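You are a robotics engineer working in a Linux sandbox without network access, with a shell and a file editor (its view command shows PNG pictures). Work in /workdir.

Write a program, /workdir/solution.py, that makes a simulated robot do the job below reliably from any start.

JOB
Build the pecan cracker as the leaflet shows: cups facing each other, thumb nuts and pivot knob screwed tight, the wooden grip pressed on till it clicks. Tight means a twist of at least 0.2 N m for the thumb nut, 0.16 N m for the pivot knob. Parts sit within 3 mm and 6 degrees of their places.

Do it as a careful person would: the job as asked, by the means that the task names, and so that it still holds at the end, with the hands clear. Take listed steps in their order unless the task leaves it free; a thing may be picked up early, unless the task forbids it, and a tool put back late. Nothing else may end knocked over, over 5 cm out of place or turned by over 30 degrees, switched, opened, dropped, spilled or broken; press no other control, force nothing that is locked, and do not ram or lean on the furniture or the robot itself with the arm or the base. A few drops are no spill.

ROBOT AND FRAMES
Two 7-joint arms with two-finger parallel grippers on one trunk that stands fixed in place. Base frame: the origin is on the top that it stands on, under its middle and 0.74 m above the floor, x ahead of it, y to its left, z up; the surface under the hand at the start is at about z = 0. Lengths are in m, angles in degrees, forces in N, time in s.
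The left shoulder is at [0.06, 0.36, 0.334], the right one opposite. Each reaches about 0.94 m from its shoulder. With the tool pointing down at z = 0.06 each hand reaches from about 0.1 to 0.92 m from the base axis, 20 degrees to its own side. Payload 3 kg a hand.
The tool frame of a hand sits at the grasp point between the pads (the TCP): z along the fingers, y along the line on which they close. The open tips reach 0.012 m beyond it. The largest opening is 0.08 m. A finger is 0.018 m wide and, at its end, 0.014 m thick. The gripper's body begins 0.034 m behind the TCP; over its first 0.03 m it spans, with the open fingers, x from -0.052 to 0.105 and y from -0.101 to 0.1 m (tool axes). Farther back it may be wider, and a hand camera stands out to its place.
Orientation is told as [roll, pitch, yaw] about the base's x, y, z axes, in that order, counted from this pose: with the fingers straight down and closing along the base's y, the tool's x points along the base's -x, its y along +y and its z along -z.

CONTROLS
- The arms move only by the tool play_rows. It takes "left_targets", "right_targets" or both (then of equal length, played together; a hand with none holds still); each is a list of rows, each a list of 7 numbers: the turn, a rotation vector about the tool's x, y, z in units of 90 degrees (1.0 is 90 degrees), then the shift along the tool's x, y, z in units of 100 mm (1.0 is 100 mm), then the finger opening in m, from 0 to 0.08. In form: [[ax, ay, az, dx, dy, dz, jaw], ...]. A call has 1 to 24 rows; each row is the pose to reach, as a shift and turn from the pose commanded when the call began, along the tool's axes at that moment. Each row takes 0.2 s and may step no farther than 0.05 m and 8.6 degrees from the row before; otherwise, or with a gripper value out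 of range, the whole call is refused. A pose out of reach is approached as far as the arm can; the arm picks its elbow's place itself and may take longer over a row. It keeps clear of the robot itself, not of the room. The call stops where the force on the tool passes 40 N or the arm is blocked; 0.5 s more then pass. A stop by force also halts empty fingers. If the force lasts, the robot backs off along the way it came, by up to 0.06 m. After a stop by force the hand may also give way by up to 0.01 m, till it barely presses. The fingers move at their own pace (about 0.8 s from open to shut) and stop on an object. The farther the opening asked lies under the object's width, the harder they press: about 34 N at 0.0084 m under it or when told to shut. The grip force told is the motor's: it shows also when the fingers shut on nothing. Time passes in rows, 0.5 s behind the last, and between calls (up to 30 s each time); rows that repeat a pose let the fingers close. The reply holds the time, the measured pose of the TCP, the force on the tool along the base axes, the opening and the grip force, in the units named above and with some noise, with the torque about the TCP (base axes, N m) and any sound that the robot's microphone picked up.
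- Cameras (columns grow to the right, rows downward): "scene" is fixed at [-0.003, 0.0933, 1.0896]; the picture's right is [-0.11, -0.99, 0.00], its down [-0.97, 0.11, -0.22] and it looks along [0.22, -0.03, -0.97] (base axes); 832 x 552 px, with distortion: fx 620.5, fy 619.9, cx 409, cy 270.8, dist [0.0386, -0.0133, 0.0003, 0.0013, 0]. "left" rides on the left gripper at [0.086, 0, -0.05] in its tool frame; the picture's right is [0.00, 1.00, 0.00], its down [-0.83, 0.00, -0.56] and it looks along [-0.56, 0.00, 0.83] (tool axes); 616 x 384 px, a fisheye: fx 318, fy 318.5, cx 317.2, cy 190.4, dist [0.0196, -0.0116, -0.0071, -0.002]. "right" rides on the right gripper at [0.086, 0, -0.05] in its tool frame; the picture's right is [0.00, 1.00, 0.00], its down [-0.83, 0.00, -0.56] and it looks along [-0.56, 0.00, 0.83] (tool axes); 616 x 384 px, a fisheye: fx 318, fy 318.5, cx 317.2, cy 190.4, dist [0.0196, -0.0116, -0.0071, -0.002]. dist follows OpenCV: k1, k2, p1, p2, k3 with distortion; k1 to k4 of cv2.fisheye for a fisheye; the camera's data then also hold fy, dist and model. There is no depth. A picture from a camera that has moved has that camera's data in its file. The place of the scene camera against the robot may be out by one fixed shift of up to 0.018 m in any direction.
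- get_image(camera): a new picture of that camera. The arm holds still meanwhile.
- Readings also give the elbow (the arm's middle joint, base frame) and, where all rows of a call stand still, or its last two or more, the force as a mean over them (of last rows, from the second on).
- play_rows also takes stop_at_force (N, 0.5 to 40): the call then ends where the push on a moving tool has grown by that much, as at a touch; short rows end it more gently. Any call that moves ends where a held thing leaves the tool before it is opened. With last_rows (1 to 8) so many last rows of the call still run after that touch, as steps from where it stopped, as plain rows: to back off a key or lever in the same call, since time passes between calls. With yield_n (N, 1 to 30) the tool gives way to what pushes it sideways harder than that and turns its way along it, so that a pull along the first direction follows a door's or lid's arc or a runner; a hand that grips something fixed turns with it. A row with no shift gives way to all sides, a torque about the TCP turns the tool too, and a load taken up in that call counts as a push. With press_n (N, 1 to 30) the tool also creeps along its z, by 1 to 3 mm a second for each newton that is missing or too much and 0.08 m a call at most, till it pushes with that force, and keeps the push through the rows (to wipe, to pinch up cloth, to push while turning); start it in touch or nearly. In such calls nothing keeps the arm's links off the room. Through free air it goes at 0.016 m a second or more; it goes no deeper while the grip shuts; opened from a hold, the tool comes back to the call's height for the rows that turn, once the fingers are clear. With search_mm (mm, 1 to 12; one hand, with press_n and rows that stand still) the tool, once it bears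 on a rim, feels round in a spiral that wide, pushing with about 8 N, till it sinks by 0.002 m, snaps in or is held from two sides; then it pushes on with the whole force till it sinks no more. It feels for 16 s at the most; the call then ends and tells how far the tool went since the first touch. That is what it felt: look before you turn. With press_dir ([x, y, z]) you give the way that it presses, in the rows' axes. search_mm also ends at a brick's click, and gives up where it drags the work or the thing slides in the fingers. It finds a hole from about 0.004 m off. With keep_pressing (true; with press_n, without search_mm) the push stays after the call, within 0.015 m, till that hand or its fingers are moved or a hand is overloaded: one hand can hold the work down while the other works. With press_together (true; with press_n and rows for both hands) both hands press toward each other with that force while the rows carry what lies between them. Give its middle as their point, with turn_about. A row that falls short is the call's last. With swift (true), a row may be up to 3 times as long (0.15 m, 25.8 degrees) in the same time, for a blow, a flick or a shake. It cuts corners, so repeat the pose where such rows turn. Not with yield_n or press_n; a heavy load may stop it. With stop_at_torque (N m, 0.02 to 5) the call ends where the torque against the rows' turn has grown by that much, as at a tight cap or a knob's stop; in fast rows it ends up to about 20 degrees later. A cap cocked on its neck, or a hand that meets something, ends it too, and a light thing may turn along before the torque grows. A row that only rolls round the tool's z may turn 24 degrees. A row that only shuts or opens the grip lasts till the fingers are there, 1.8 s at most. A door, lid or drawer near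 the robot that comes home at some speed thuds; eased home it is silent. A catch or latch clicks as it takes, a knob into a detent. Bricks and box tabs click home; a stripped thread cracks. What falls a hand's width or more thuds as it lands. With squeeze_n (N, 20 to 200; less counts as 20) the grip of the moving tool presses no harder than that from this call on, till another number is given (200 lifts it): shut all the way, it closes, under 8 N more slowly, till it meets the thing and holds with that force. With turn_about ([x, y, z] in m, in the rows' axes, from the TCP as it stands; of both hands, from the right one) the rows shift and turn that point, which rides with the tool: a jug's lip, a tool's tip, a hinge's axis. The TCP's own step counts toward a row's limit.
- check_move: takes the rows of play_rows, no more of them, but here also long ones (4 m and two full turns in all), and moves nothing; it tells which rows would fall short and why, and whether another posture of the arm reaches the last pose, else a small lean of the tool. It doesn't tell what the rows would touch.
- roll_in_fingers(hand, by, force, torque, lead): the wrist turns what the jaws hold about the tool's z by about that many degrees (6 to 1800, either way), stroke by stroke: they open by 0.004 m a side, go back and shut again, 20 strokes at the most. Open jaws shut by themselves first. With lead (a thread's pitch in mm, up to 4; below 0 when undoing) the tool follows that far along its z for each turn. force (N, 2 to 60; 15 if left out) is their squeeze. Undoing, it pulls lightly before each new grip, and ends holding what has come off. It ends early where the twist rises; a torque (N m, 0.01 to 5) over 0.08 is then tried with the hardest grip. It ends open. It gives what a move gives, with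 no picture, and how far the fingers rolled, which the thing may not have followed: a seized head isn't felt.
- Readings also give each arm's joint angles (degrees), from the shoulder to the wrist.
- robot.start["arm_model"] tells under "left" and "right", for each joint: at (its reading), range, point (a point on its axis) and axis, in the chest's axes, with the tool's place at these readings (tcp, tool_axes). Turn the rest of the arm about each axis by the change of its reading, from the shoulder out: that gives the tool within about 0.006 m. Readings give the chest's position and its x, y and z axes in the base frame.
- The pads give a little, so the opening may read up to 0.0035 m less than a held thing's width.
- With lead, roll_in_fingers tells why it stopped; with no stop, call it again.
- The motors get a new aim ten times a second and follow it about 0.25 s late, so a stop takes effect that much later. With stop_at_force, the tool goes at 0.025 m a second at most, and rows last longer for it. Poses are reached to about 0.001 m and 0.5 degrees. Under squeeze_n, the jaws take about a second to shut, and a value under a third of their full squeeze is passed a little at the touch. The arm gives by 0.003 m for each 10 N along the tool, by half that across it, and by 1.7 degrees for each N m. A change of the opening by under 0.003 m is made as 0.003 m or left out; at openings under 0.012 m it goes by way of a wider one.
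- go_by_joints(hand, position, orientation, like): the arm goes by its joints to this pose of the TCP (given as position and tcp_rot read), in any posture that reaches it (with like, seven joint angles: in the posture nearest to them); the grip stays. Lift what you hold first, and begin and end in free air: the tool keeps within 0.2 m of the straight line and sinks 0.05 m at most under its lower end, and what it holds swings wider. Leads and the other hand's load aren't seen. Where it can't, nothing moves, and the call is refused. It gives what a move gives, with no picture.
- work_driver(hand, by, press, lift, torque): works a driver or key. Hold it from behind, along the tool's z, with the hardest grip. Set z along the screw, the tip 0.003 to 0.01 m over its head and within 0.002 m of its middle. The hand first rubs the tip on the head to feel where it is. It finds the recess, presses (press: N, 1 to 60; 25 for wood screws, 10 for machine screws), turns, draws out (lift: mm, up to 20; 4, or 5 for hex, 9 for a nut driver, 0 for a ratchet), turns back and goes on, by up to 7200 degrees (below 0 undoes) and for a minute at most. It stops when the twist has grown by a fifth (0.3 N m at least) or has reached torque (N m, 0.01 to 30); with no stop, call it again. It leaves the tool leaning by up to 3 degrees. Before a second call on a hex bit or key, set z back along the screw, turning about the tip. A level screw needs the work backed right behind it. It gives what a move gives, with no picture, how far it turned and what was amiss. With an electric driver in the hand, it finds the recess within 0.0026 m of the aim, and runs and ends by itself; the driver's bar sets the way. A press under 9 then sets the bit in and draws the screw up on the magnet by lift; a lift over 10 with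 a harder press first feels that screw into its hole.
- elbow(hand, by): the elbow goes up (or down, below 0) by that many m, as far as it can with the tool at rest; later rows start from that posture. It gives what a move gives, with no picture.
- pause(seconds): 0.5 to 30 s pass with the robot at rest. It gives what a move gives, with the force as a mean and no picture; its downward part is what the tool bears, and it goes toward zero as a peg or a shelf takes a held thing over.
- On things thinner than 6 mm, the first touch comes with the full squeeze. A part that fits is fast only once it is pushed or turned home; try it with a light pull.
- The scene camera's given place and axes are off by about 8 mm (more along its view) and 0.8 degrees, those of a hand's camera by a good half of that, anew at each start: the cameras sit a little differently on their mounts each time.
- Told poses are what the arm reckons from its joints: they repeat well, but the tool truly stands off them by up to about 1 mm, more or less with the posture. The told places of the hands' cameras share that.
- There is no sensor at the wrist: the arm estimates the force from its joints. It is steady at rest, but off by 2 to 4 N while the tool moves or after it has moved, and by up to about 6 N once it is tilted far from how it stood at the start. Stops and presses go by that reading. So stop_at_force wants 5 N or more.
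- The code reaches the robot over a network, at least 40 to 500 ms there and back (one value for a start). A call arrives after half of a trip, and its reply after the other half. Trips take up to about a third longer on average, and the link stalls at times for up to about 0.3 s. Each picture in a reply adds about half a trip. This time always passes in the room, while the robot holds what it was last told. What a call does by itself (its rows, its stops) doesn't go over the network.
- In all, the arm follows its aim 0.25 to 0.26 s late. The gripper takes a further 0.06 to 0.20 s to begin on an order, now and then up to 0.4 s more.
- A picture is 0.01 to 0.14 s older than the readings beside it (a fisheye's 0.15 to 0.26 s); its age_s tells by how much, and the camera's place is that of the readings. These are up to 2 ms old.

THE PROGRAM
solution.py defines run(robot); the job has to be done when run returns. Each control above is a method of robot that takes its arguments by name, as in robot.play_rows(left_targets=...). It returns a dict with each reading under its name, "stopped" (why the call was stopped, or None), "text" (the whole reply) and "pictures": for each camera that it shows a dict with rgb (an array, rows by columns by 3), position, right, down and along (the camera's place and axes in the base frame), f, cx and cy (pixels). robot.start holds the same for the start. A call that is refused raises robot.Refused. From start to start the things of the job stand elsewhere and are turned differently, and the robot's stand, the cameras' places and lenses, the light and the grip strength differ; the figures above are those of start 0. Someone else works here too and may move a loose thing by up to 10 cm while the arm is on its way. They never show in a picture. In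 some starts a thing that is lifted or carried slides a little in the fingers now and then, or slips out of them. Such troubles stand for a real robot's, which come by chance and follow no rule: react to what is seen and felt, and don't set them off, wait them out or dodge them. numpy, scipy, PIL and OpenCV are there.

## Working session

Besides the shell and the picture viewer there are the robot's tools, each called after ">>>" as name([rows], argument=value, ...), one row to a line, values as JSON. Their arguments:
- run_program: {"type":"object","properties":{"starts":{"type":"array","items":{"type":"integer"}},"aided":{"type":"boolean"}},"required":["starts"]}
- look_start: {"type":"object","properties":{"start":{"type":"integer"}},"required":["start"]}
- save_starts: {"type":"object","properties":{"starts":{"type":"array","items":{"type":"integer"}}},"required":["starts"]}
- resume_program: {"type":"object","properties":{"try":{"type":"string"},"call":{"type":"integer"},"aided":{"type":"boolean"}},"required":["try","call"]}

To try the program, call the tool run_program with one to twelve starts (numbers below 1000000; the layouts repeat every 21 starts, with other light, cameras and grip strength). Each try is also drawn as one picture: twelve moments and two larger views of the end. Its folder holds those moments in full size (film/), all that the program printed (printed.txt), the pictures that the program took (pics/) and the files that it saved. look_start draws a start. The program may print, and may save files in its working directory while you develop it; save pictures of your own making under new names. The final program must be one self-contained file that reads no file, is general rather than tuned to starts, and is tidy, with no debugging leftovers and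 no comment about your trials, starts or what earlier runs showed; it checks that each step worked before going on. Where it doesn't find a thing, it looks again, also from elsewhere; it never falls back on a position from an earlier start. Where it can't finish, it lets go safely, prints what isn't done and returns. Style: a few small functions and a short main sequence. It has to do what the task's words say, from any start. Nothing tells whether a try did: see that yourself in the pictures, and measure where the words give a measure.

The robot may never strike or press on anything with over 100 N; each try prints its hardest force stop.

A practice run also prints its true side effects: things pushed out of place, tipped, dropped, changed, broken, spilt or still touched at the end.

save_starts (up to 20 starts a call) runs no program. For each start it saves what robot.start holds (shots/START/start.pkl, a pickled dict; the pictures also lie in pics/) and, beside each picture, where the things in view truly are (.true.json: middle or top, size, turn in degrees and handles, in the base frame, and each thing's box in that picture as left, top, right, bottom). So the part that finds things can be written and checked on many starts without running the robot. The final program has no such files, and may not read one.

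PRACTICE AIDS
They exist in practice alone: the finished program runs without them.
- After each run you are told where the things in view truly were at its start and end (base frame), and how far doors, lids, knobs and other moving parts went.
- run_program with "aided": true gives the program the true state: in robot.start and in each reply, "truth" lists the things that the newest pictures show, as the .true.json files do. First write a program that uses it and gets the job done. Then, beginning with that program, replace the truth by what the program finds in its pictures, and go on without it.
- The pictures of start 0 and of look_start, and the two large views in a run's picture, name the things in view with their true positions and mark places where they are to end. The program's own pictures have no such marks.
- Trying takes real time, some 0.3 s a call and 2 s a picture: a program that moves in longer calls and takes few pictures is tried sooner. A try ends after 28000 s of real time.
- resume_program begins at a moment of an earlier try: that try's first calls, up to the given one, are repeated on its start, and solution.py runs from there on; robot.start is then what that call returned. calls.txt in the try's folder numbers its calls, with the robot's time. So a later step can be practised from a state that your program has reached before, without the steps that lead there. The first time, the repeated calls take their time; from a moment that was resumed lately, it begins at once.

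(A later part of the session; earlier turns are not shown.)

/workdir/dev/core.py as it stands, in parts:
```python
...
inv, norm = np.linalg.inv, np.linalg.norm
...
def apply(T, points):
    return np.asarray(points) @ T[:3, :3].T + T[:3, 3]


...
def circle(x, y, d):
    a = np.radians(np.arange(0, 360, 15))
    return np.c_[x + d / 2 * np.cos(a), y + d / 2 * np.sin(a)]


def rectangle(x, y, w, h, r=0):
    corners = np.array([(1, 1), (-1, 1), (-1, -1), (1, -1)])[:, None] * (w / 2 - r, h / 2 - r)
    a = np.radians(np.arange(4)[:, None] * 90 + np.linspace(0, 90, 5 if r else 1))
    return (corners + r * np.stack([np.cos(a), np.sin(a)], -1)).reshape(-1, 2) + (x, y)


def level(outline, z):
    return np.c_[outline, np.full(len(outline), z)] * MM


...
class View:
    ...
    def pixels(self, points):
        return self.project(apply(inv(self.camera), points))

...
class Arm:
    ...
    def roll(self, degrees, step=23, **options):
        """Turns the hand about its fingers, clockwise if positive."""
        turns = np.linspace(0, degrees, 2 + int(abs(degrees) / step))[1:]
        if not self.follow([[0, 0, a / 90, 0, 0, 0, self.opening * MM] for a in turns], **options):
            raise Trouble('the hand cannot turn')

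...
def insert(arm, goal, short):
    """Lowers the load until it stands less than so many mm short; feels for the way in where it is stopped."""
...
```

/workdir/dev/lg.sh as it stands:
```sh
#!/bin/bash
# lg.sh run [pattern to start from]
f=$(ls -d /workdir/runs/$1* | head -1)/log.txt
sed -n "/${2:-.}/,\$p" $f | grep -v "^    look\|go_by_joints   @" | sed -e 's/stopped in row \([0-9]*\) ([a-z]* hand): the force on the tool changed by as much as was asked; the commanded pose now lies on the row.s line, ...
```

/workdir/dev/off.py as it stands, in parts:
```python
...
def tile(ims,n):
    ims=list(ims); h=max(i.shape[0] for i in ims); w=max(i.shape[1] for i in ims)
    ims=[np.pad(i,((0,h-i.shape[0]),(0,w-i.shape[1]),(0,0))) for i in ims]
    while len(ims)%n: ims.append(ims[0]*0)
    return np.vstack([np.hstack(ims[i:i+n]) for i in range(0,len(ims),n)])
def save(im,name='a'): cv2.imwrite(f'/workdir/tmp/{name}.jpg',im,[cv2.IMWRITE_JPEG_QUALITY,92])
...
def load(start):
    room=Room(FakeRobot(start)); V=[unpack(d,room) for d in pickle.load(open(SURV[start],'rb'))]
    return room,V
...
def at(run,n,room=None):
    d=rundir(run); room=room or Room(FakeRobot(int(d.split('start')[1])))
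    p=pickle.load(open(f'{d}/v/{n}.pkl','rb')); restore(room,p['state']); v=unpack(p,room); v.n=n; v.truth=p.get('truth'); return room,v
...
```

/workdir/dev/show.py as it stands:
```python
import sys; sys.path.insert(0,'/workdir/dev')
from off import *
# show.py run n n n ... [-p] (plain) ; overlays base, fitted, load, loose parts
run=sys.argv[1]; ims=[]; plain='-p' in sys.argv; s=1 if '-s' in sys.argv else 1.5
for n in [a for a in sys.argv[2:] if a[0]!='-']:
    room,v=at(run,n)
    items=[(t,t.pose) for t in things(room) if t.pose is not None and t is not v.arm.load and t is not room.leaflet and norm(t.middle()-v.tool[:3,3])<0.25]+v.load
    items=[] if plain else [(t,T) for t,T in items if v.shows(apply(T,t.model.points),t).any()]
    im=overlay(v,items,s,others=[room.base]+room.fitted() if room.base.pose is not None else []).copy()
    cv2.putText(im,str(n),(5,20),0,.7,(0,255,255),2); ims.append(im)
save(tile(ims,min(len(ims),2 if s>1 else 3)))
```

View /workdir/tmp/a.jpg

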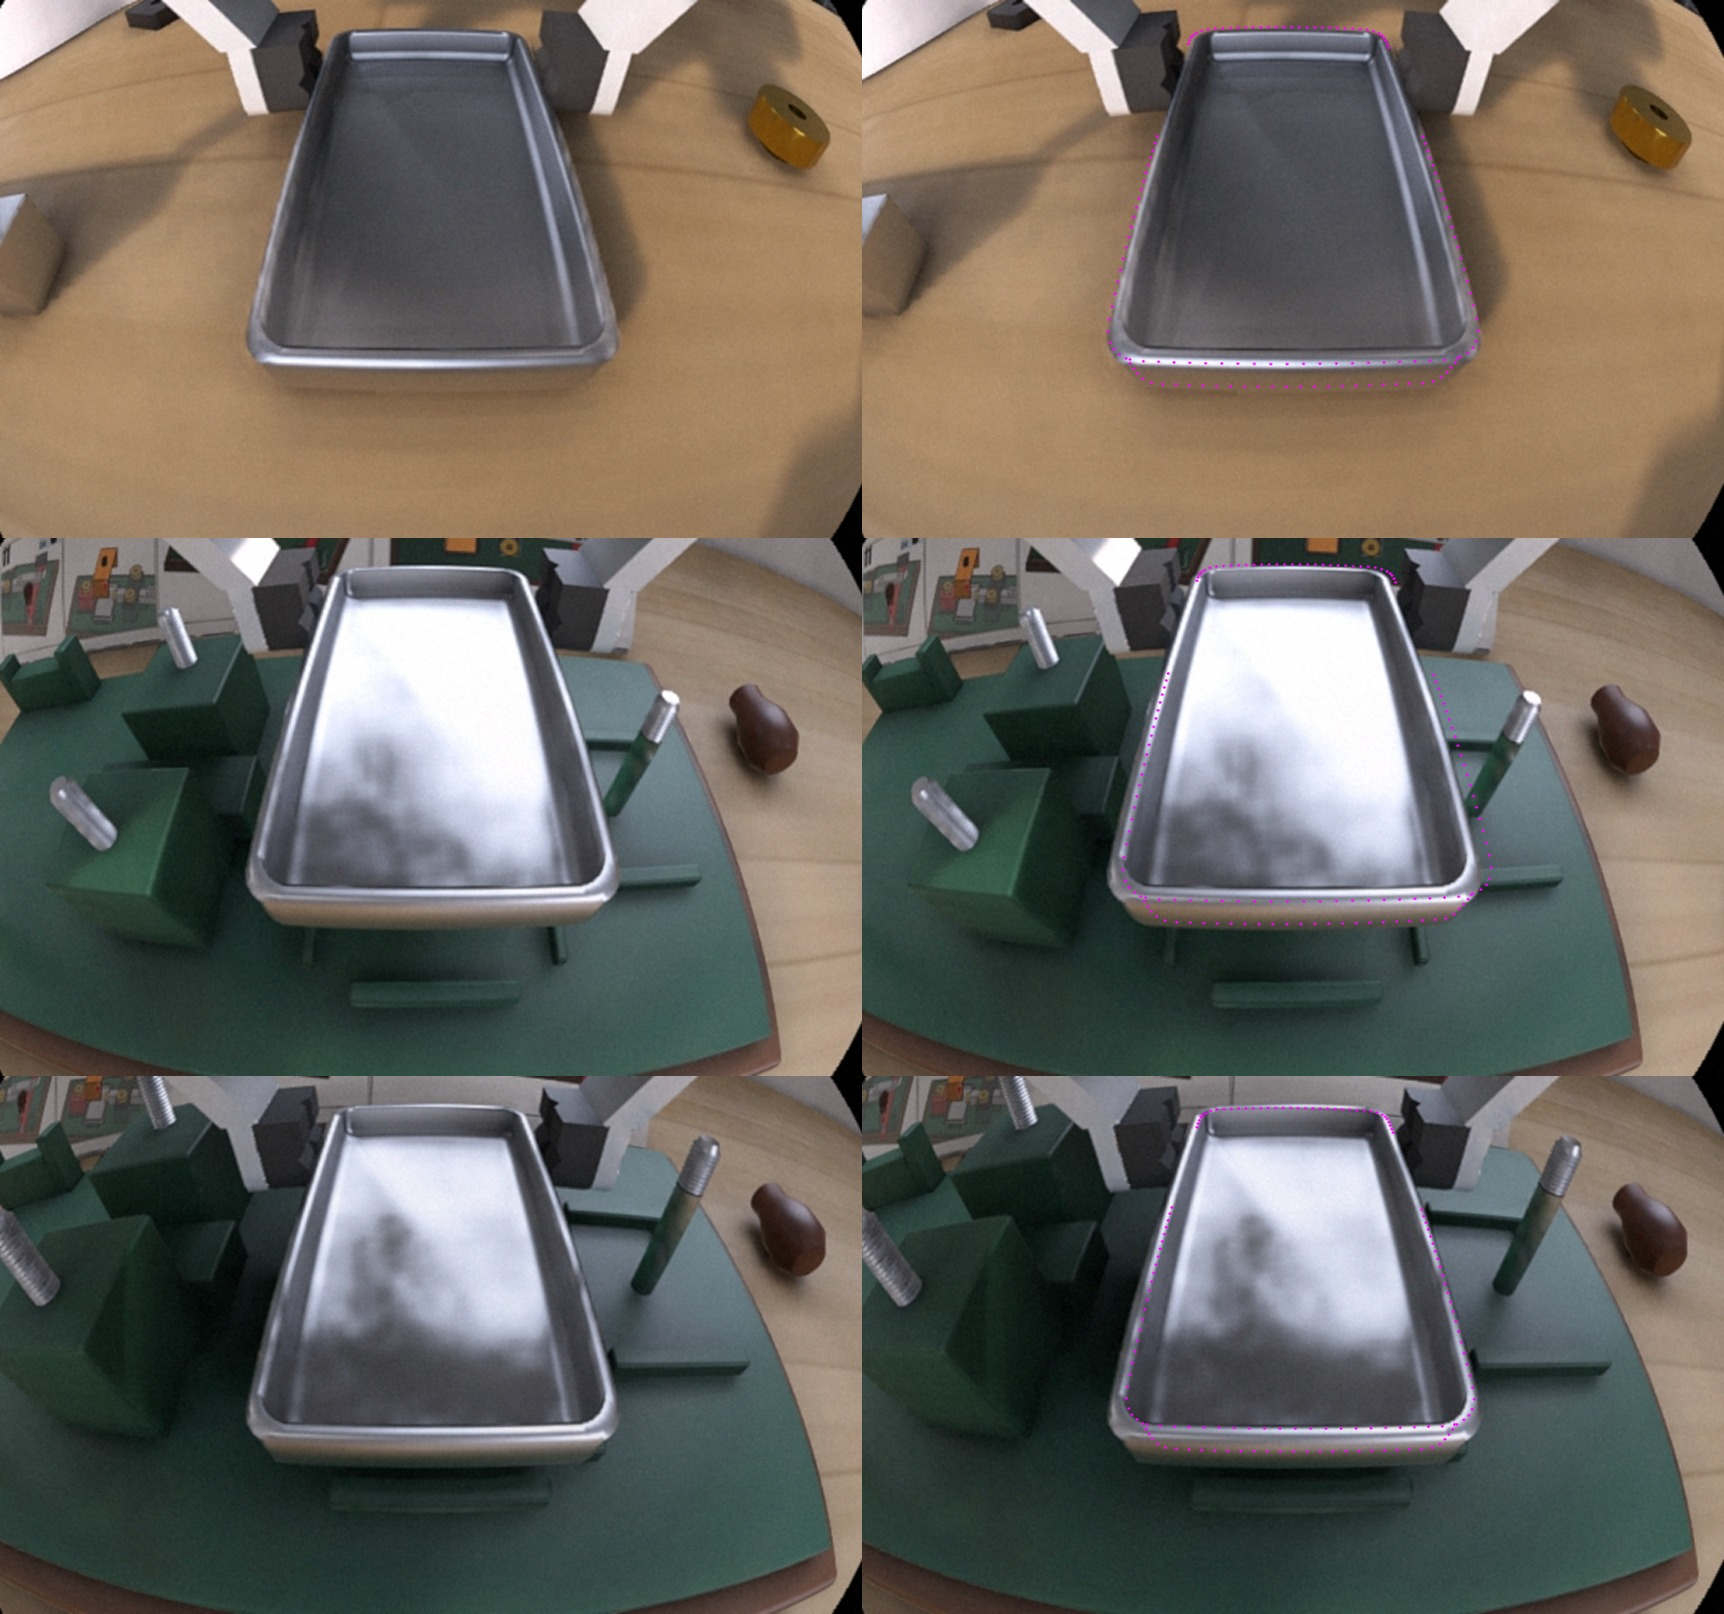

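```bash
cd /workdir && W=330 N=400 bash dev/lg.sh 026_start15 '^# 921 install' | grep -v "fit base\|merit\|direct_ways" | sed -n '22,125p'
```

```text
# 942 let_go left
 > 943 1724s l 1x[ 0. 0. -0.] @ [ 399.8 -299.5 13.9] [0.0, -15.4, -61.3] w50.0 F [1.0, -1.1, -1.1] T -0.04 
 > 944 1727s l 9x[-17.3 -0. -62.7] @ [ 399.3 -299.6 79.1] [0.0, -15.4, -61.3] w50.0 F [0.9, -0.3, -2.2] T 0.07 
# 944 pick grip
 > 950 1739s r 1x[-0. 0. 0.] @ [ 403.5 -297.9 82.8] [-0.1, 29.8, 28.8] w46.5 F [0.2, 2.0, 1.4] T 0.07 
 fit grip [952] (4, 4, 0.5) -> 0.70 moved [-1.3 2.3 0. ] [ 0. -0. 0.1]
 > 953 1742s r 3x[-4.2 2.6 6.8] sf @ [ 403.7 -295.2 74.8] [0.3, 30.3, 28.9] w46.5 F [-1.7, 1.1, 0.1] T 0.14 
 > 954 1746s r 15x[-27.8 0. 49.7] sf @ [ 402.1 -295.6 17.7] [-0.1, 30.0, 28.8] w46.5 F [-0.6, 2.1, 1.7] T 0.14 
 fit grip [952, 956] (1.5, 1.5, 0.5) -> 0.59 moved [-0. 0.2 0.1] [ 0. -0. -0.6]
 > 957 1748s r 1x[-0.4 -0.1 -0.5] sf @ [ 402.8 -295.9 17.6] [-0.1, 30.0, 28.3] w46.5 F [-0.5, 1.8, 1.4] T 0.1 
 > 958 1749s r 1x[-0. 0. -0.] @ [ 403. -295.9 18.7] [-0.1, 30.0, 28.2] w26.6 F [-1.4, 0.6, 3.8] T 0.07 
 fit grip [960] (0.3, 0.5, 0.2) -> 0.48 moved [-0. -0.2 -0. ] [-0. 0. 0.1]
 > 961 1753s r 4x[ 32.4 -0.1 -56.3] @ [ 402.6 -295.9 83.1] [0.0, 30.0, 28.2] w26.6 F [-0.7, 1.3, -1.6] T -0.03 
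# 961 aim right
# 966 check_hold right
 fit grip [966] (0.2, 0.2, 0.2) -> 0.60 moved [0.1 0.1 0.1] [-0. -0. 0.]
 fit grip [966] (3, 0.4, 3) -> 0.70 moved [-0.5 0.3 0.8] [-0. 0. 0.]
 fit grip [966] (3, 0.4, 3) -> 0.71 moved [-0.3 0.3 0.7] [-0. 0.4 0.1]
 fit grip [966] (6, 0.4, 6) -> 0.65 moved [-2.4 0.4 1.8] [-0. -3.5 0.2]
 > 967 1766s r 9x[21.8 0.3 12.4] sf @ [230.4 -71.1 103.7] [0.0, -59.7, -91.0] w26.6 F [1.5, 2.8, 2.0] T 0.22 
 > 968 1767s r 1x[0.4 0.3 0.3] sf @ [230.3 -71.2 103.4] [-1.2, -60.1, -89.4] w26.6 F [1.7, 2.1, 2.4] T 0.17 
# 970 check_hold right
 fit grip [970] (0.2, 0.2, 0.2) -> 0.69 moved [ 0. -0. 0.] [-0. -0. 0.]
 fit grip [970] (3, 0.4, 3) -> 0.73 moved [ 0.5 -0. -0.2] [-0. 0. 0.]
 fit grip [970] (3, 0.4, 3) -> 0.69 moved [-0.8 0.1 0.6] [-0. -2.4 0.1]
 fit grip [970] (6, 0.4, 6) -> 0.68 moved [-1. 0.1 0.7] [-0. -2.7 0.1]
 > 971 1770s r 1x[1.9 0.4 1.1] sf @ [231.3 -71.5 100.4] [0.0, -59.7, -91.1] w26.6 F [1.4, 3.0, 2.0] T 0.24 
 > 972 1771s r 1x[-0.6 -0.6 -0.6] sf @ [230.2 -71.3 101.5] [0.0, -59.7, -91.0] w26.6 F [1.6, 2.9, 2.0] T 0.18 
 > 973 1772s r 1x[0.3 0.5 0.1] sf @ [231.3 -71.3 101.4] [-0.2, -60.2, -90.3] w26.6 F [1.0, 2.7, 2.6] T 0.15 
 > 974 1773s r 1x[ 0.2 -0.6 0. ] sf @ [230.4 -71.1 101.3] [-1.0, -59.6, -90.1] w26.6 F [0.5, 2.7, 2.3] T 0.14 
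# 974 insert right
 > 975 1776s r 12x[19. 0.2 11.2] sf @ [230.4 -70.8 82.4] [-0.3, -59.7, -90.8] w26.6 F [-1.2, 2.0, 2.0] T 0.22 [59, 28, 10, 128, -20, 84, -185] heard: snap | TOUCH
# 975 press_on right
 > 976 1778s r 5x[3.9 0. 2.3] {'stop_at_force': 10} @ [230.3 -70.6 81.9] [-0.6, -59.7, -90.6] w26.6 F [-0.6, 1.9, 3.0] T 0.25 [59, 28, 10, 128, -20, 84, -185] TOUCH
 > 977 1780s r 7x[5.2 0. 3. ] {'stop_at_force': 16} @ [229.9 -70.1 81.6] [-0.9, -59.7, -90.2] w26.6 F [-0.5, 1.3, 3.8] T 0.3 [59, 28, 10, 128, -20, 85, -185] TOUCH
 > 978 1782s r 9x[7.2 0.1 4.2] {'stop_at_force': 24} @ [230. -69.7 78.4] [-0.6, -59.9, -90.4] w26.6 F [-4.5, 0.4, 24.5] T 0.25 
 > 979 1785s r 9x[7.4 0. 4.3] {'stop_at_force': 34} @ [229.8 -69.7 71.8] [-0.8, -60.0, -90.3] w26.6 F [-5.3, -0.1, 32.0] T 0.15 
!! TROUBLE in install grip : it does not click
# 979 recover grip
 > 980 1787s r 10x[-33.1 -0.3 -19.1] {'stop_at_force': 12} @ [230.6 -71.3 80.5] [-1.9, -59.5, -89.3] w26.6 F [-1.8, 1.1, -1.8] T 0.06 [58, 28, 11, 128, -21, 84, -185] TOUCH
# 980 let_go right
 > 981 1788s r 1x[ 0. 0. -0.] @ [230.8 -71. 81.4] [-0.9, -59.5, -90.2] w34.7 F [-0.6, 1.8, 1.6] T 0.09 
 > 982 1789s r 1x[0. 0. 0.] @ [230.7 -71.1 81.3] [-0.9, -59.6, -90.2] w34.7 F [-0.7, 1.9, 1.7] T 0.1 
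 > 983 1791s r 8x[-24.8 -0.2 -14.5] {'stop_at_force': 12} @ [230.7 -71.2 109.8] [-0.9, -59.5, -90.2] w34.7 F [1.4, 2.6, 0.0] T -0.24 
# 983 measure grip
 fit grip [987, 990] (1, 1, 0.5) -> 0.55 moved [ 0.4 -0.4 0.2] [-0. 0. -0.]
 fit grip [987, 990] 3 -> 0.62 moved [-0.7 0.8 2.8] [ 0.1 -3.6 -0. ]
 MEASURED grip 2.1 mm 2.8 deg [-0.1 0.6 2.1] [ 2.8 0.4 -0. ] | TRUE [1.9 0.9 0.5] yaw 170 tilt 0
# 990 install grip
# 990 pick grip
 > 993 1816s l 1x[ 0. 0. -0.] @ [229.2 -76.2 152.1] [2.5, 0.6, -90.7] w45.8 F [0.0, 0.2, -2.1] T -0.12 
 fit grip [995] (4, 4, 0.5) -> 0.64 moved [ 0.3 -0.1 -0. ] [-0. 0. -0.]
 > 996 1820s l 3x[-0.1 0.2 8. ] sf @ [229.9 -76.3 144. ] [2.8, 0.6, -91.0] w45.8 F [3.2, -1.6, -1.3] T -0.07 
 > 997 1823s l 15x[-0.5 -3. 56.8] sf @ [230.3 -76.3 87.3] [2.8, 0.6, -91.1] w45.8 F [2.3, -0.4, -1.3] T 0.12 
 fit grip [995, 999] (1.5, 1.5, 0.5) -> 0.64 moved [ 0.3 0.3 -0.5] [ 0. 0. -0.]
 > 1000 1826s l 1x[ 0.3 -0.3 0.9] sf @ [229.4 -76. 86.3] [2.8, 0.6, -91.1] w45.8 F [1.5, -0.2, -1.3] T 0.12 
 > 1001 1827s l 1x[0. 0. 0.] @ [229.5 -76. 86.5] [2.8, 0.6, -90.9] w26.9 F [0.4, 0.4, 0.1] T 0.17 
 fit grip [1003] (0.3, 0.5, 0.2) -> 0.51 moved [ 0.1 -0.1 0.1] [ 0. -0. -0.]
# 1003 centre left
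 > 1004 1830s l 1x[-0.4 -0.6 -0. ] sf @ [229.5 -76. 86.5] [2.8, 0.6, -91.0] w26.9 F [0.6, 0.5, 0.1] T 0.17 
# 1004 press_on left
 > 1005 1832s l 5x[-0.1 -0.2 4.8] {'stop_at_force': 10} @ [229. -76.2 86.1] [2.6, 0.5, -91.0] w26.9 F [0.7, 0.2, 0.3] T 0.08 [68, 15, 1, 144, -8, 21, -15] TOUCH
 > 1006 1834s l 7x[-0.1 -0.3 6.4] {'stop_at_force': 16} @ [229.1 -76.4 86. ] [2.6, 0.4, -91.0] w26.9 F [-0.4, 1.7, 14.1] T 0.16 
 > 1007 1836s l 9x[-0.1 -0.4 9. ] {'stop_at_force': 24} @ [229.1 -77.6 83.4] [2.4, 0.3, -90.9] w26.9 F [-4.1, 7.7, 31.3] T -0.02 
 > 1008 1838s l 10x[-0.1 -0.4 9.7] {'stop_at_force': 34} @ [228.9 -77.9 83.5] [2.0, 0.3, -90.9] w26.9 F [1.9, 1.2, -0.5] T -0.01 [66, 15, 2, 143, -7, 21, -16] stopped in row 5 (left hand): the force on the tool passed its limit at 41 N (the readings are from after the stop); the commanded pose is now the measured one
# 1008 centre left
 > 1009 1839s l 2x[1.6 0.3 0. ] sf @ [228.8 -76.5 83.4] [2.0, 0.2, -91.0] w26.9 F [1.7, -1.5, -1.5] T 0.0 
# 1009 let_go left
 > 1010 1841s l 1x[0. 0. 0.] @ [229.5 -76.6 83.1] [2.5, 0.1, -91.0] w35.0 F [0.9, 0.9, -0.5] T -0.08 
 > 1011 1843s l 6x[ 0.1 2.1 -48. ] @ [229.1 -76.1 130.8] [2.5, 0.1, -91.0] w35.0 F [1.1, 0.3, -1.1] T 0.1 
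# 1011 measure grip
 fit grip [1014, 1017] (1, 1, 0.5) -> 0.50 moved [ 1.2 -1.5 0.3] [0. 0. 0.]
 fit grip [1014, 1017] 3 -> 0.64 moved [ 0.3 -0.5 3.2] [-0.3 -1. 0. ]
 MEASURED grip 1.8 mm 2.9 deg [0.7 0.5 1.7] [ 2.9 -0.2 -0. ] | TRUE [ 1.9 -0.1 0.5] yaw 169 tilt 0
# 1017 true_up grip
# 1017 pick grip
 > 1019 1859s l 1x[ 0. -0. 0.] @ [228.8 -77.2 151.2] [-2.5, 1.5, 119.0] w45.8 F [1.4, 0.0, -1.6] T 0.22 
 fit grip [1021] (4, 4, 0.5) -> 0.58 moved [-0. -1. 0.] [ 0. -0. -0.]
 > 1022 1862s l 2x[0.3 0.6 7.6] sf @ [229. -77.2 144. ] [-2.5, 1.5, 119.0] w45.8 F [0.1, -0.7, -1.8] T 0.16 
 > 1023 1866s l 15x[-1.1 2.9 57.3] sf @ [228.7 -77.5 86.3] [-2.5, 1.4, 119.0] w45.8 F [0.5, 0.2, 0.0] T -0.12 
 fit grip [1021, 1025] (1.5, 1.5, 0.5) -> 0.59 moved [ 0.5 -0.7 -0.3] [0. 0. 0.]
 > 1026 1868s l 1x[ 0.9 -0.2 0.3] sf @ [228.5 -78.6 86.6] [-2.5, 1.5, 119.0] w45.8 F [1.2, 0.5, -1.0] T -0.2 
 > 1027 1869s l 1x[ 0.2 -0.8 0.3] sf @ [230.2 -78. 85.5] [-2.5, 1.4, 119.0] w45.8 F [1.5, -0.1, -2.3] T -0.05 
 > 1028 1870s l 1x[-0.1 1. -0.8] sf @ [228.8 -78.4 87.1] [-2.5, 1.5, 119.0] w45.8 F [1.2, -1.1, -0.9] T 0.0 
 > 1029 1871s l 1x[ 0.2 -0.4 0.8] sf @ [229.1 -78.5 86. ] [-2.1, 1.1, 119.0] w45.8 F [0.9, -0.7, -1.3] T -0.07 
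 > 1030 1873s l 1x[-0. 0. 0.] @ [229.7 -78.5 85.8] [-2.0, 1.2, 119.0] w26.9 F [2.7, 0.6, -2.7] T -0.11 
 fit grip [1032] (0.3, 0.5, 0.2) -> 0.47 moved [0.1 0.5 0.1] [0. 0. 0.]
# 1032 centre left
 > 1033 1876s l 3x[-2.5 -0.5 -0. ] sf @ [229.6 -76.6 85.8] [-1.9, 1.2, 119.0] w26.9 F [4.7, -1.2, -1.4] T 0.0 
# 1033 let_go left
 > 1034 1877s l 1x[ 0. -0. 0.] @ [228.8 -76.5 85.7] [-1.9, 1.2, 119.0] w34.7 F [1.4, -0.4, -1.2] T 0.06 
 > 1035 1879s l 6x[ 1. -1.6 -48. ] @ [228.5 -76.1 133.9] [-1.9, 1.2, 119.0] w34.7 F [1.9, 0.0, -2.6] T -0.03 
# 1035 measure grip
 fit grip [1038, 1041] (1, 1, 0.5) -> 0.59 moved [-0.3 1. 0.3] [-0. -0. 0.]
 fit grip [1038, 1041] 3 -> 0.63 moved [-0.2 1.1 0.9] [2.7 2.3 0.1]
 MEASURED grip 2.3 mm 2.5 deg [-1.4 -0.4 2.1] [ 0.5 2.4 -0.1] | TRUE [-0.1 -0.1 0.5] yaw 169 tilt 0
# 1041 pick grip
 > 1043 1895s l 1x[0. 0. 0.] @ [228.5 -76.3 150.9] [2.5, -1.0, 13.7] w45.8 F [1.1, -1.5, -1.2] T -0.03 
 fit grip [1045] (4, 4, 0.5) -> 0.56 moved [-0.1 0.4 0. ] [ 0. -0. 0.]
 > 1046 1898s l 2x[-0.2 0.1 7.6] sf @ [229.2 -75.3 143.5] [2.5, -1.0, 14.3] w45.8 F [1.3, -0.6, -2.1] T 0.12 
 > 1047 1901s l 15x[ 1.6 -2.9 57.1] sf @ [228.6 -76.1 86.5] [2.5, -1.0, 13.7] w45.8 F [2.0, -0.9, -1.4] T 0.12 
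 fit grip [1045, 1049] (1.5, 1.5, 0.5) -> 0.57 moved [-0.1 -0.4 -0.3] [-0. -0. -0.]
 > 1050 1904s l 1x[-0. -0.2 0.6] sf @ [228.9 -76.1 85.8] [2.0, -1.2, 13.7] w45.8 F [0.8, 0.4, -1.2] T 0.04 
 > 1051 1905s l 1x[0. 0. 0.] @ [228.9 -76.1 85.6] [2.0, -1.2, 13.7] w26.9 F [1.0, 0.1, -1.1] T 0.06 
```

```bash
cd /workdir && W=330 N=400 bash dev/lg.sh 026_start15 'install shell guard' | grep -v "fit base\|merit\|direct_ways" | sed -n '1,70p'
```

```text
# 1074 install shell guard
# 1074 pick shell guard
 > 1080 1953s r 1x[0. 0. 0.] @ [439.6 260.3 121.7] [0.0, 0.0, 46.5] w31.5 F [-0.8, 1.5, 0.6] T 0.02 
 fit shell guard [1082] (4, 4, 0.5) -> 0.78 moved [0.7 0.9 0. ] [ 0. -0. 0.2]
 > 1083 1956s r 2x[-1.2 -0.3 7.7] sf @ [441.1 261. 114.1] [0.0, 0.0, 47.0] w31.5 F [-0.6, 1.1, 1.4] T 0.04 
 > 1084 1959s r 15x[ 0.3 0.3 57.1] sf @ [441.1 260.8 56.9] [0.0, 0.0, 47.0] w31.5 F [0.2, 1.2, 0.5] T -0.09 
 fit shell guard [1082, 1086] (1.5, 1.5, 0.5) -> 0.73 moved [0.2 0.4 0.2] [ 0. -0. 0.]
 > 1087 1962s r 1x[-0.2 0.5 -0.3] sf @ [441.1 260.7 56.9] [0.0, 0.0, 47.0] w31.5 F [0.1, 1.1, 0.4] T -0.1 
 > 1088 1963s r 1x[-0.3 0.6 -0.4] sf @ [440.3 261.7 58.2] [0.0, 0.0, 46.5] w31.5 F [-0.2, 0.3, -0.5] T -0.13 
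 > 1089 1964s r 1x[-0.1 -0.7 0.9] sf @ [441.3 261.6 56.9] [0.0, 0.0, 47.0] w31.5 F [-1.7, 1.1, -0.7] T -0.14 
 > 1090 1965s r 1x[ 0. -0. 0.] @ [441.2 261.7 56.8] [0.0, 0.0, 47.0] w12.3 F [-1.7, 1.1, -0.7] T -0.13 
 fit shell guard [1092] (0.3, 0.5, 0.2) -> 0.69 moved [ 0. -0.2 0. ] [ 0. -0.1 0.1]
 > 1093 1968s r 4x[ 0. -0. -65.] @ [441. 261.3 122.5] [0.0, 0.0, 47.0] w12.3 F [-0.8, 1.6, -1.6] T -0.01 
# 1093 aim right
# 1097 check_hold right
 fit shell guard [1097] (0.2, 0.2, 0.2) -> 0.75 moved [0.5 0.1 0.3] [-0. -0.1 -0. ]
 fit shell guard [1097] (3, 0.4, 3) -> 0.73 moved [ 1. 0.2 -0.1] [-0.1 -0.1 -0. ]
 fit shell guard [1097] (3, 0.4, 3) -> 0.73 moved [ 0.9 0.2 -0.1] [-0.1 -0.2 0. ]
 fit shell guard [1097] (6, 0.4, 6) -> 0.73 moved [ 0.9 0.2 -0.1] [-0.1 -0.2 0. ]
 > 1098 1976s r 9x[-0.4 1. 25.8] sf @ [339.5 86.6 99.1] [0.0, -0.1, 89.1] w12.3 F [0.4, 1.3, -0.1] T 0.11 
# 1100 check_hold right
 fit shell guard [1100] (0.2, 0.2, 0.2) -> 0.75 moved [-0. -0. -0.3] [0. 0.1 0. ]
 fit shell guard [1100] (3, 0.4, 3) -> 0.74 moved [ 0.4 0.2 -0.7] [-0. 0. -0.]
 fit shell guard [1100] (3, 0.4, 3) -> 0.74 moved [ 0.4 0.2 -0.7] [-0. 0. -0.]
 fit shell guard [1100] (6, 0.4, 6) -> 0.74 moved [ 0.4 0.2 -0.7] [-0. 0. -0.]
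 > 1101 1979s r 1x[-0.1 0.2 2.4] sf @ [338.4 86.8 96.8] [0.0, -0.1, 89.2] w12.3 F [0.3, 0.5, 0.7] T 0.11 
 > 1102 1980s r 1x[ 0. -0.9 -0.1] sf @ [339.6 87.4 96.7] [0.0, -0.1, 89.1] w12.3 F [-0.3, 0.4, 0.6] T 0.16 
 > 1103 1981s r 1x[ 0.6 0.3 -0.2] sf @ [339.2 86.2 97.5] [0.0, -0.1, 89.1] w12.3 F [-0.6, 0.9, -0.5] T 0.11 
 > 1104 1982s r 1x[-0.6 -0. 0.6] sf @ [339.5 87.2 96.2] [0.1, 0.2, 89.5] w12.3 F [0.3, 1.3, -0.7] T 0.09 
# 1104 insert right
 > 1105 1984s r 7x[-0. -0. 13.3] sf @ [340. 87.1 87.9] [0.1, 0.2, 89.5] w12.3 F [0.6, 1.2, 1.1] T 0.02 [55, 21, 3, 132, -2, 28, -30] TOUCH
 > 1106 2002s r 1x[0. 0. 0.] {'press_n': 8, 'search_mm': 3, 'press_dir': [-0.00349065141522361, -0.001745317732760636, 0.9999923845803573]} @ [340. 85.3 87.5] [0.0, -0.2, 88.5] w12.3 F [1.4, 3.3, 7.0] T 0.07 [53, 21, 4, 132, -3, 27, -28] the right tool went since the first touch: [0.0004, -0.0024, -0.0002]
 > 1107 2003s r 3x[0. 0. 4.6] sf @ [338.9 85.1 87.6] [0.1, -0.3, 89.1] w12.3 F [0.5, 5.4, -0.3] T -0.07 [53, 21, 5, 132, -3, 27, -29] TOUCH
 > 1108 2020s r 1x[0. 0. 0.] {'press_n': 8, 'search_mm': 3, 'press_dir': [0.005235963831419701, -0.00174530444136891, 0.9999847691815925]} @ [341.2 84.5 87.6] [0.0, -0.1, 91.6] w12.3 F [-2.1, 5.9, 6.6] T 0.2 [51, 21, 6, 132, -5, 27, -31] the right tool went since the first touch: [0.0023, -0.0006, 0.0001]
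 > 1109 2022s r 3x[0. 0. 4.7] sf @ [340.9 84.4 87.6] [0.3, 0.0, 92.0] w12.3 F [-2.1, 5.3, 1.3] T 0.04 [51, 21, 6, 132, -4, 27, -31] TOUCH
 > 1110 2039s r 1x[ 0. -0. 0.] {'press_n': 8, 'search_mm': 3, 'press_dir': [1.2246300119920409e-16, -0.005235963831419579, 0.9999862922474267]} @ [340.9 86.6 87.6] [0.0, 0.0, 92.5] w12.3 F [-3.2, 3.4, 7.4] T 0.12 [50, 21, 7, 132, -6, 27, -31] the right tool went since the first touch: [0.0, 0.0022, 0.0]
!! TROUBLE in insert right : it does not go in
!! TROUBLE in install shell guard : it does not go in
# 1110 recover shell guard
 > 1111 2041s r 6x[ 0. -0. -22.4] {'stop_at_force': 12} @ [341.3 85.8 106.7] [0.1, 0.1, 92.5] w12.3 F [-1.1, 2.1, -0.4] T -0.02 
# 1111 set_aside right
 spare_ways right 8 [('r', 0.8, 22), ('r', 0.9, 22), ('r', 0.9, 22)] 3.5s
# 1117 check_hold right
 fit shell guard [1117] (0.2, 0.2, 0.2) -> 0.49 moved [-0.1 0.1 0.1] [-0.1 -0.1 0. ]
 fit shell guard [1117] (3, 0.4, 3) -> 0.51 moved [-0.7 0.1 0.9] [-0. -0. 0.1]
 fit shell guard [1117] (3, 0.4, 3) -> 0.53 moved [-0.1 0.1 0.3] [-0.1 -1.4 0.6]
 fit shell guard [1117] (6, 0.4, 6) -> 0.52 moved [-0.4 0.1 0.5] [-0. -0.6 0.3]
 > 1118 2055s r 9x[-0.2 -0.4 35.1] sf @ [419.5 301.5 86.5] [-0.1, 0.1, 107.0] w12.6 F [0.7, 1.1, 0.5] T 0.17 
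 > 1119 2059s r 16x[ 0.6 0. 31.9] sf @ [420.7 301.3 56.7] [-0.1, 0.1, 107.0] w12.6 F [-1.9, 1.2, 3.0] T 0.1 
# 1119 let_go right
 > 1120 2060s r 1x[0. 0. 0.] @ [420.7 301.3 56.6] [-0.1, 0.1, 107.0] w23.4 F [-1.4, 2.1, -0.2] T 0.09 
 > 1121 2063s r 9x[ 0.1 -0.1 -65. ] @ [420.1 300.6 119.9] [-0.1, 0.1, 107.0] w23.4 F [-0.8, 1.8, -2.0] T 0.08 
# 1121 seek shell guard
 sightings shell guard [('0.76', [421.0, 300.0, 28.0]), ('0.26', [405.0, 276.0, 28.0]), ('0.26', [445.0, 285.0, 28.0]), ('0.19', [436.0, 324.0, 28.0])] 1.4s
# 1128 install shell guard
# 1128 pick shell guard
 > 1134 2089s r 1x[-0. -0. 0.] @ [421. 300. 121.7] [0.0, -0.1, -122.3] w32.5 F [-1.2, 0.6, -0.6] T -0.14 
 fit shell guard [1136] (4, 4, 0.5) -> 0.84 moved [-0.1 0.1 0. ] [0. 0. 0.]
 > 1137 2092s r 2x[ 0.2 -0.4 7.7] sf @ [420.5 300.6 114.1] [0.0, -0.2, -122.3] w32.5 F [-0.7, 0.9, 0.7] T -0.05 
 > 1138 2096s r 15x[ 0.1 0.3 57.1] sf @ [420.9 300.8 57.2] [-0.2, 0.2, -122.4] w32.5 F [-0.4, 0.6, 2.0] T 0.1 
 fit shell guard [1136, 1140] (1.5, 1.5, 0.5) -> 0.79 moved [0.3 0.1 0.4] [-0. 0. -0.1]
 > 1141 2099s r 1x[-0.2 0.4 0.2] sf @ [421.6 299.8 57.3] [0.3, 0.0, -122.4] w32.5 F [-0.5, 1.5, 1.0] T 0.04 
 > 1142 2100s r 1x[ 0.3 -0.9 -0.1] sf @ [420.1 301.1 57. ] [-0.3, -0.1, -122.3] w32.5 F [-0.6, 2.5, -0.8] T -0.07 
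 > 1143 2100s r 1x[-0. 1.1 -0.4] sf @ [421.2 300.9 57.5] [0.2, 0.1, -122.4] w32.5 F [-0.9, 1.5, -0.3] T -0.08 
 > 1144 2102s r 1x[ 0. -0. 0.] @ [421.1 300. 57.3] [0.2, 0.1, -122.4] w12.6 F [-0.4, 2.2, 0.0] T -0.05 
 fit shell guard [1146] (0.3, 0.5, 0.2) -> 0.72 moved [-0.3 1. -0. ] [ 0.1 -0. 0.2]
 > 1147 2105s r 4x[ 0.1 0.2 -65. ] @ [421.5 300.2 122.1] [0.2, 0.1, -122.4] w12.6 F [-1.5, 0.1, -1.0] T -0.07 
# 1147 aim right
# 1151 check_hold right
 fit shell guard [1151] (0.2, 0.2, 0.2) -> 0.78 moved [ 0.2 -0.1 0.2] [-0.1 -0. -0.1]
```

```bash
cd /workdir && ls runs/026_start15 runs/026_start15/film; grep MEASURED runs/026_start15/log.txt | tail -8; python3 -c "
import json,glob
d=json.load(open(glob.glob('shots/15/pics/*scene.true.json')[0])); print(d.keys()); print([t for t in d['things'] if 'guard' in t['name'] or 'pan' in t['name']])"
```

```text
runs/026_start15:
calls.txt
film
film.png
log.txt
pics
printed.txt
solution.py
v

runs/026_start15/film:
00_0s.png
01_60s.png
02_181s.png
03_295s.png
04_457s.png
05_728s.png
06_1110s.png
07_1365s.png
08_1678s.png
09_2063s.png
10_2833s.png
11_3195s.png
   MEASURED grip 2.3 mm 2.5 deg [-1.4 -0.4  2.1] [ 0.5  2.4 -0.1] | TRUE [-0.1 -0.1  0.5] yaw 169 tilt 0
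   MEASURED grip 2.8 mm 2.6 deg [1.1 0.  1.9] [0.5 2.5 0. ] | TRUE [ 1.9 -0.1  0.5] yaw 170 tilt 0
   MEASURED lever 1.1 mm 0.8 deg [-0.   0.1  0.7] [ 0.1 -0.1  0.8] | TRUE [ 1.5 -0.1  0. ] yaw 1 tilt 0
   MEASURED ram 0.6 mm 0.2 deg [-0.3 -0.1  0.5] [-0.  -0.1  0.1] | TRUE [-0.1  0.3  0.3] yaw 0 tilt 0
   MEASURED shell guard 3.1 mm 0.5 deg [-1.3 -0.7  2.8] [ -0.1  -0.5 179.9] | TRUE [0.1 0.1 3.1] yaw 0 tilt 0
   MEASURED shell guard 3.2 mm 0.4 deg [-1.1 -0.7  3. ] [ -0.1  -0.4 179.9] | TRUE [0.1 0.1 3.1] yaw 0 tilt 0
   MEASURED shell guard 3.6 mm 0.9 deg [ 0.5 -2.3  2.6] [ 0.2 -0.  -0.9] | TRUE [ 1.1 -1.9  3.1] yaw 179 tilt 0
   MEASURED shell guard 3.8 mm 1.0 deg [ 0.7 -2.1  3.1] [ 0.  -0.1 -1. ] | TRUE [ 1.1 -1.9  3.1] yaw 179 tilt 0
dict_keys(['time_s', 'things'])
[{'name': 'shell pan', 'centre': [0.045, 0.147, 0.006], 'size': [0.05, 0.09, 0.011], 'yaw': -65.0, 'tilt': 0, 'foot_top_z': [0.0, 0.011], 'box': [362, 420, 426, 494]}, {'name': 'shell guard', 'centre': [0.279, 0.329, 0.029], 'size': [0.041, 0.081, 0.057], 'yaw': 77.0, 'tilt': 0, 'foot_top_z': [0.0, 0.057], 'box': [219, 286, 259, 349]}]
```

```bash
cd /workdir && python3 -c "
import cv2
im=cv2.imread('runs/026_start15/film.png'); print(im.shape); h=im.shape[0]; cv2.imwrite('tmp/a.jpg',im[int(h*.5):])"
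```

```text
(1000, 1280, 3)
```

View /workdir/tmp/a.jpg

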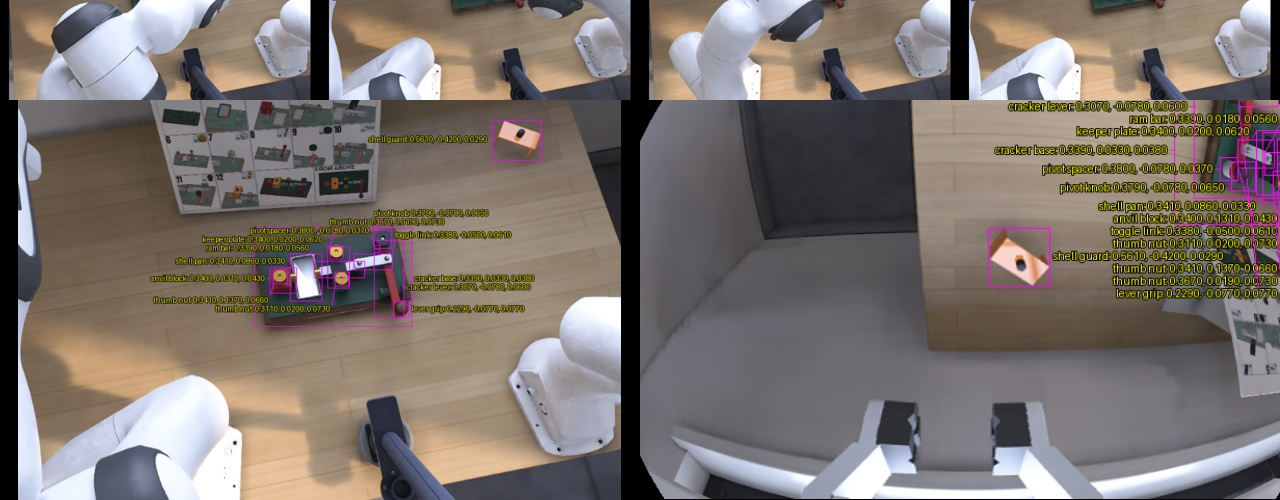

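```bash
cd /workdir && cat > dev/t10.py <<'E'
import sys; sys.path.insert(0,'/workdir/dev')
from off import *
ims=[]
for run,n in (('026_start19',104),('026_start19',109)):
    room,v=at(run,n); a=v.arm
    if n==104: H=a.held
    T=a.tool@H
    s=3
    im=cv2.resize(v.lens['rgb'][:,:,::-1],None,fx=s,fy=s,interpolation=cv2.INTER_CUBIC)
    for z,c in ((1,(0,0,255)),(4,(0,255,0)),(11.4,(255,0,255))):
        r=level(rectangle(0,0,45,85,2),z); P=np.concatenate([np.linspace(a_,b_,int(norm(a_-b_)/.003)+1) for a_,b_ in zip(r,np.roll(r,-1,0))])
        for u in (v.pixels(apply(T,P))+.5)*s-.5: cv2.circle(im,(int(u[0]*16),int(u[1]*16)),20,c,-1,cv2.LINE_AA,4)
    ims.append(im[::-1,::-1][:900,480:1380])
save(tile(ims,2))
E
python3 dev/t10.py; grep -n "look" runs/026_start15/log.txt | tail -60 | tr '\n' ' '; grep -n -B6 "MEASURED shell guard" runs/026_start15/log.txt | grep "fit shell" | head -3
```

```text
1773:    look 1247 left 1776:    look 1251 right 1778:    look 1254 right 1780:    look 1257 right 1782:    look 1260 right 1784:    look 1263 right 1786:    look 1266 right 1796:    look 1271 left 1801:    look 1275 left 1806:    look 1279 left 1812:    look 1284 left 1823:    look 1290 left 1849:    look 1305 left 1862:    look 1312 left 1870:    look 1316 left 1875:    look 1320 left 1880:    look 1324 left 1886:    look 1329 left 1897:    look 1335 left 1915:    look 1345 left 1917:    look 1348 left 1926:    look 1351 left 1928:    look 1354 left 1940:    look 1359 right 1945:    look 1363 right 1952:    look 1369 right 1958:    look 1374 right 1968:    look 1379 right 1990:    look 1393 right 1992:    look 1396 right 2002:    look 1400 right 2004:    look 1403 right 2016:    look 1408 left 2021:    look 1412 left 2026:    look 1416 left 2031:    look 1420 left 2039:    look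 1423 left 2064:    look 1437 left 2081:    look 1448 right 2093:    look 1456 left 2098:    look 1460 left 2103:    look 1464 left 2109:    look 1468 left 2129:    look 1480 right 2134:    look 1484 right 2139:    look 1488 right 2145:    look 1493 right 2156:    look 1499 right 2181:    look 1513 right 2195:    look 1521 right 2203:    look 1525 right 2208:    look 1529 right 2213:    look 1533 right 2219:    look 1537 right 2235:    look 1545 right 2240:    look 1549 right 2245:    look 1553 right 2254:    look 1561 right 2262:    look 1564 right 2288:    look 1579 right 1919-   fit shell guard [1345, 1348] (1, 1, 0.5) -> 0.88 moved [ 0.8 -0.   1.1] [-0.  -0.  -0.8]
1920-   fit shell guard [1345, 1348] 3 -> 0.88 moved [ 0.8 -0.1  1.3] [-0.2 -0.  -0.9]
1930-   fit shell guard [1351, 1354] (1, 1, 0.5) -> 0.88 moved [ 0.1 -0.1  0.2] [-0.1  0.   0.1]
```

View /workdir/tmp/a.jpg

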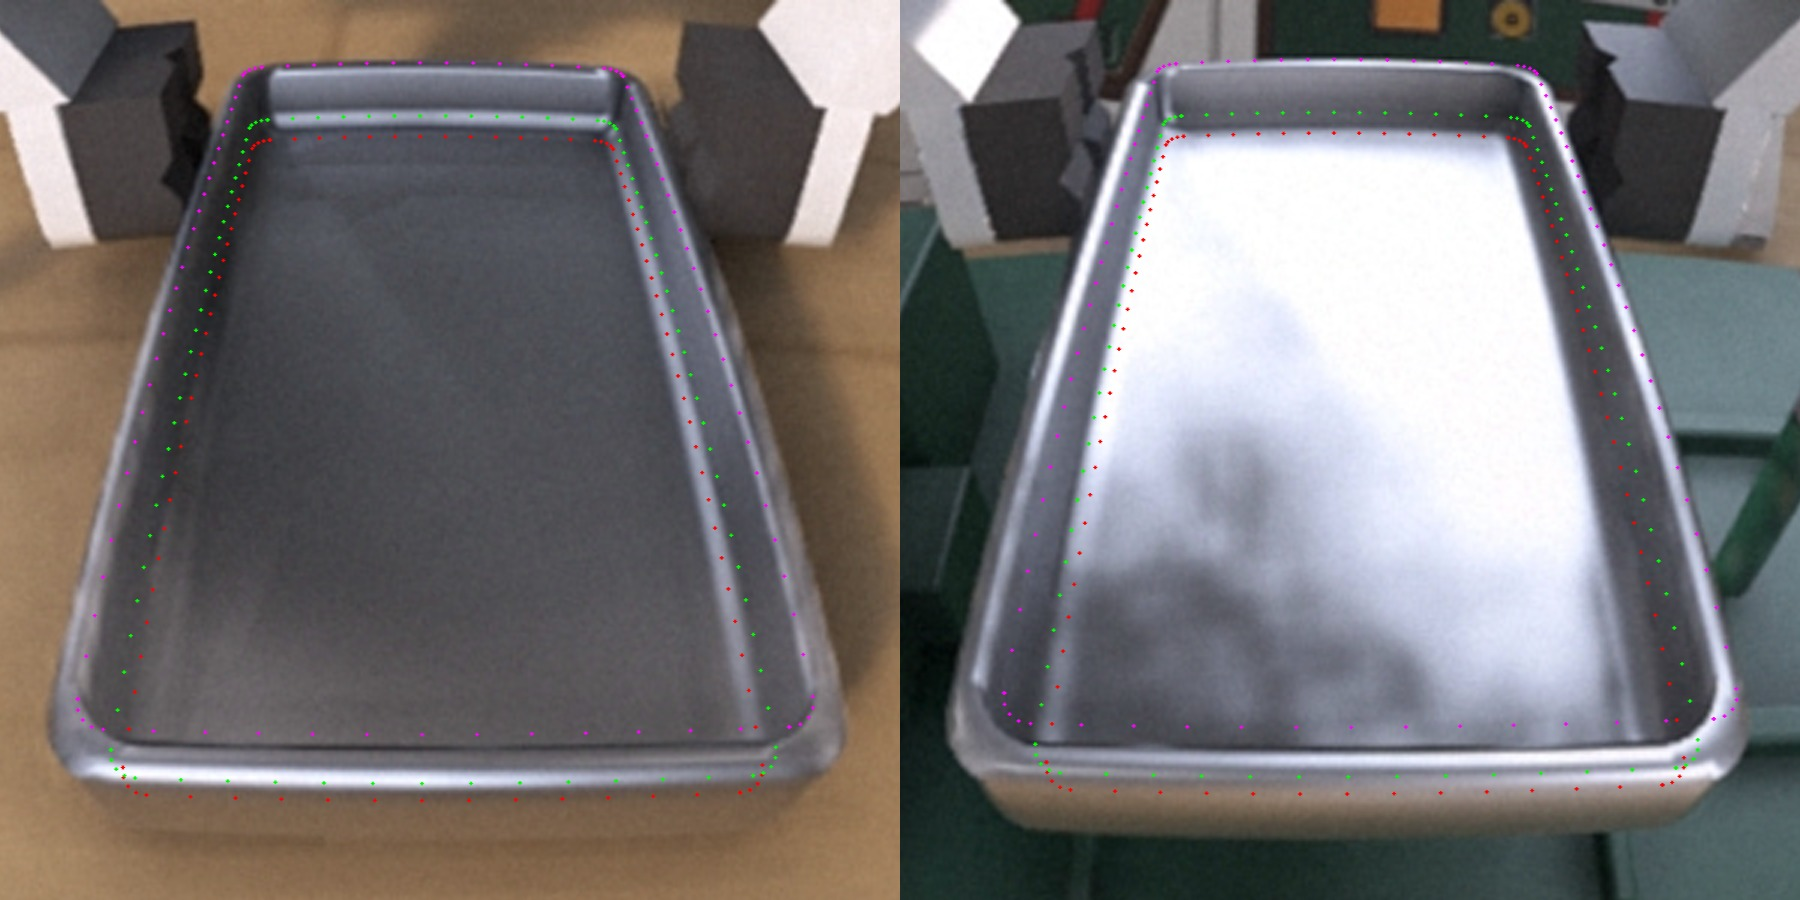

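```bash
cd /workdir && python3 dev/show.py 026_start15 1345 1348 -p; cp tmp/a.jpg tmp/b.jpg; ls tmp | grep -i "leaf\|sheet" | head; ls pics | head
```

```text
(no output)
```

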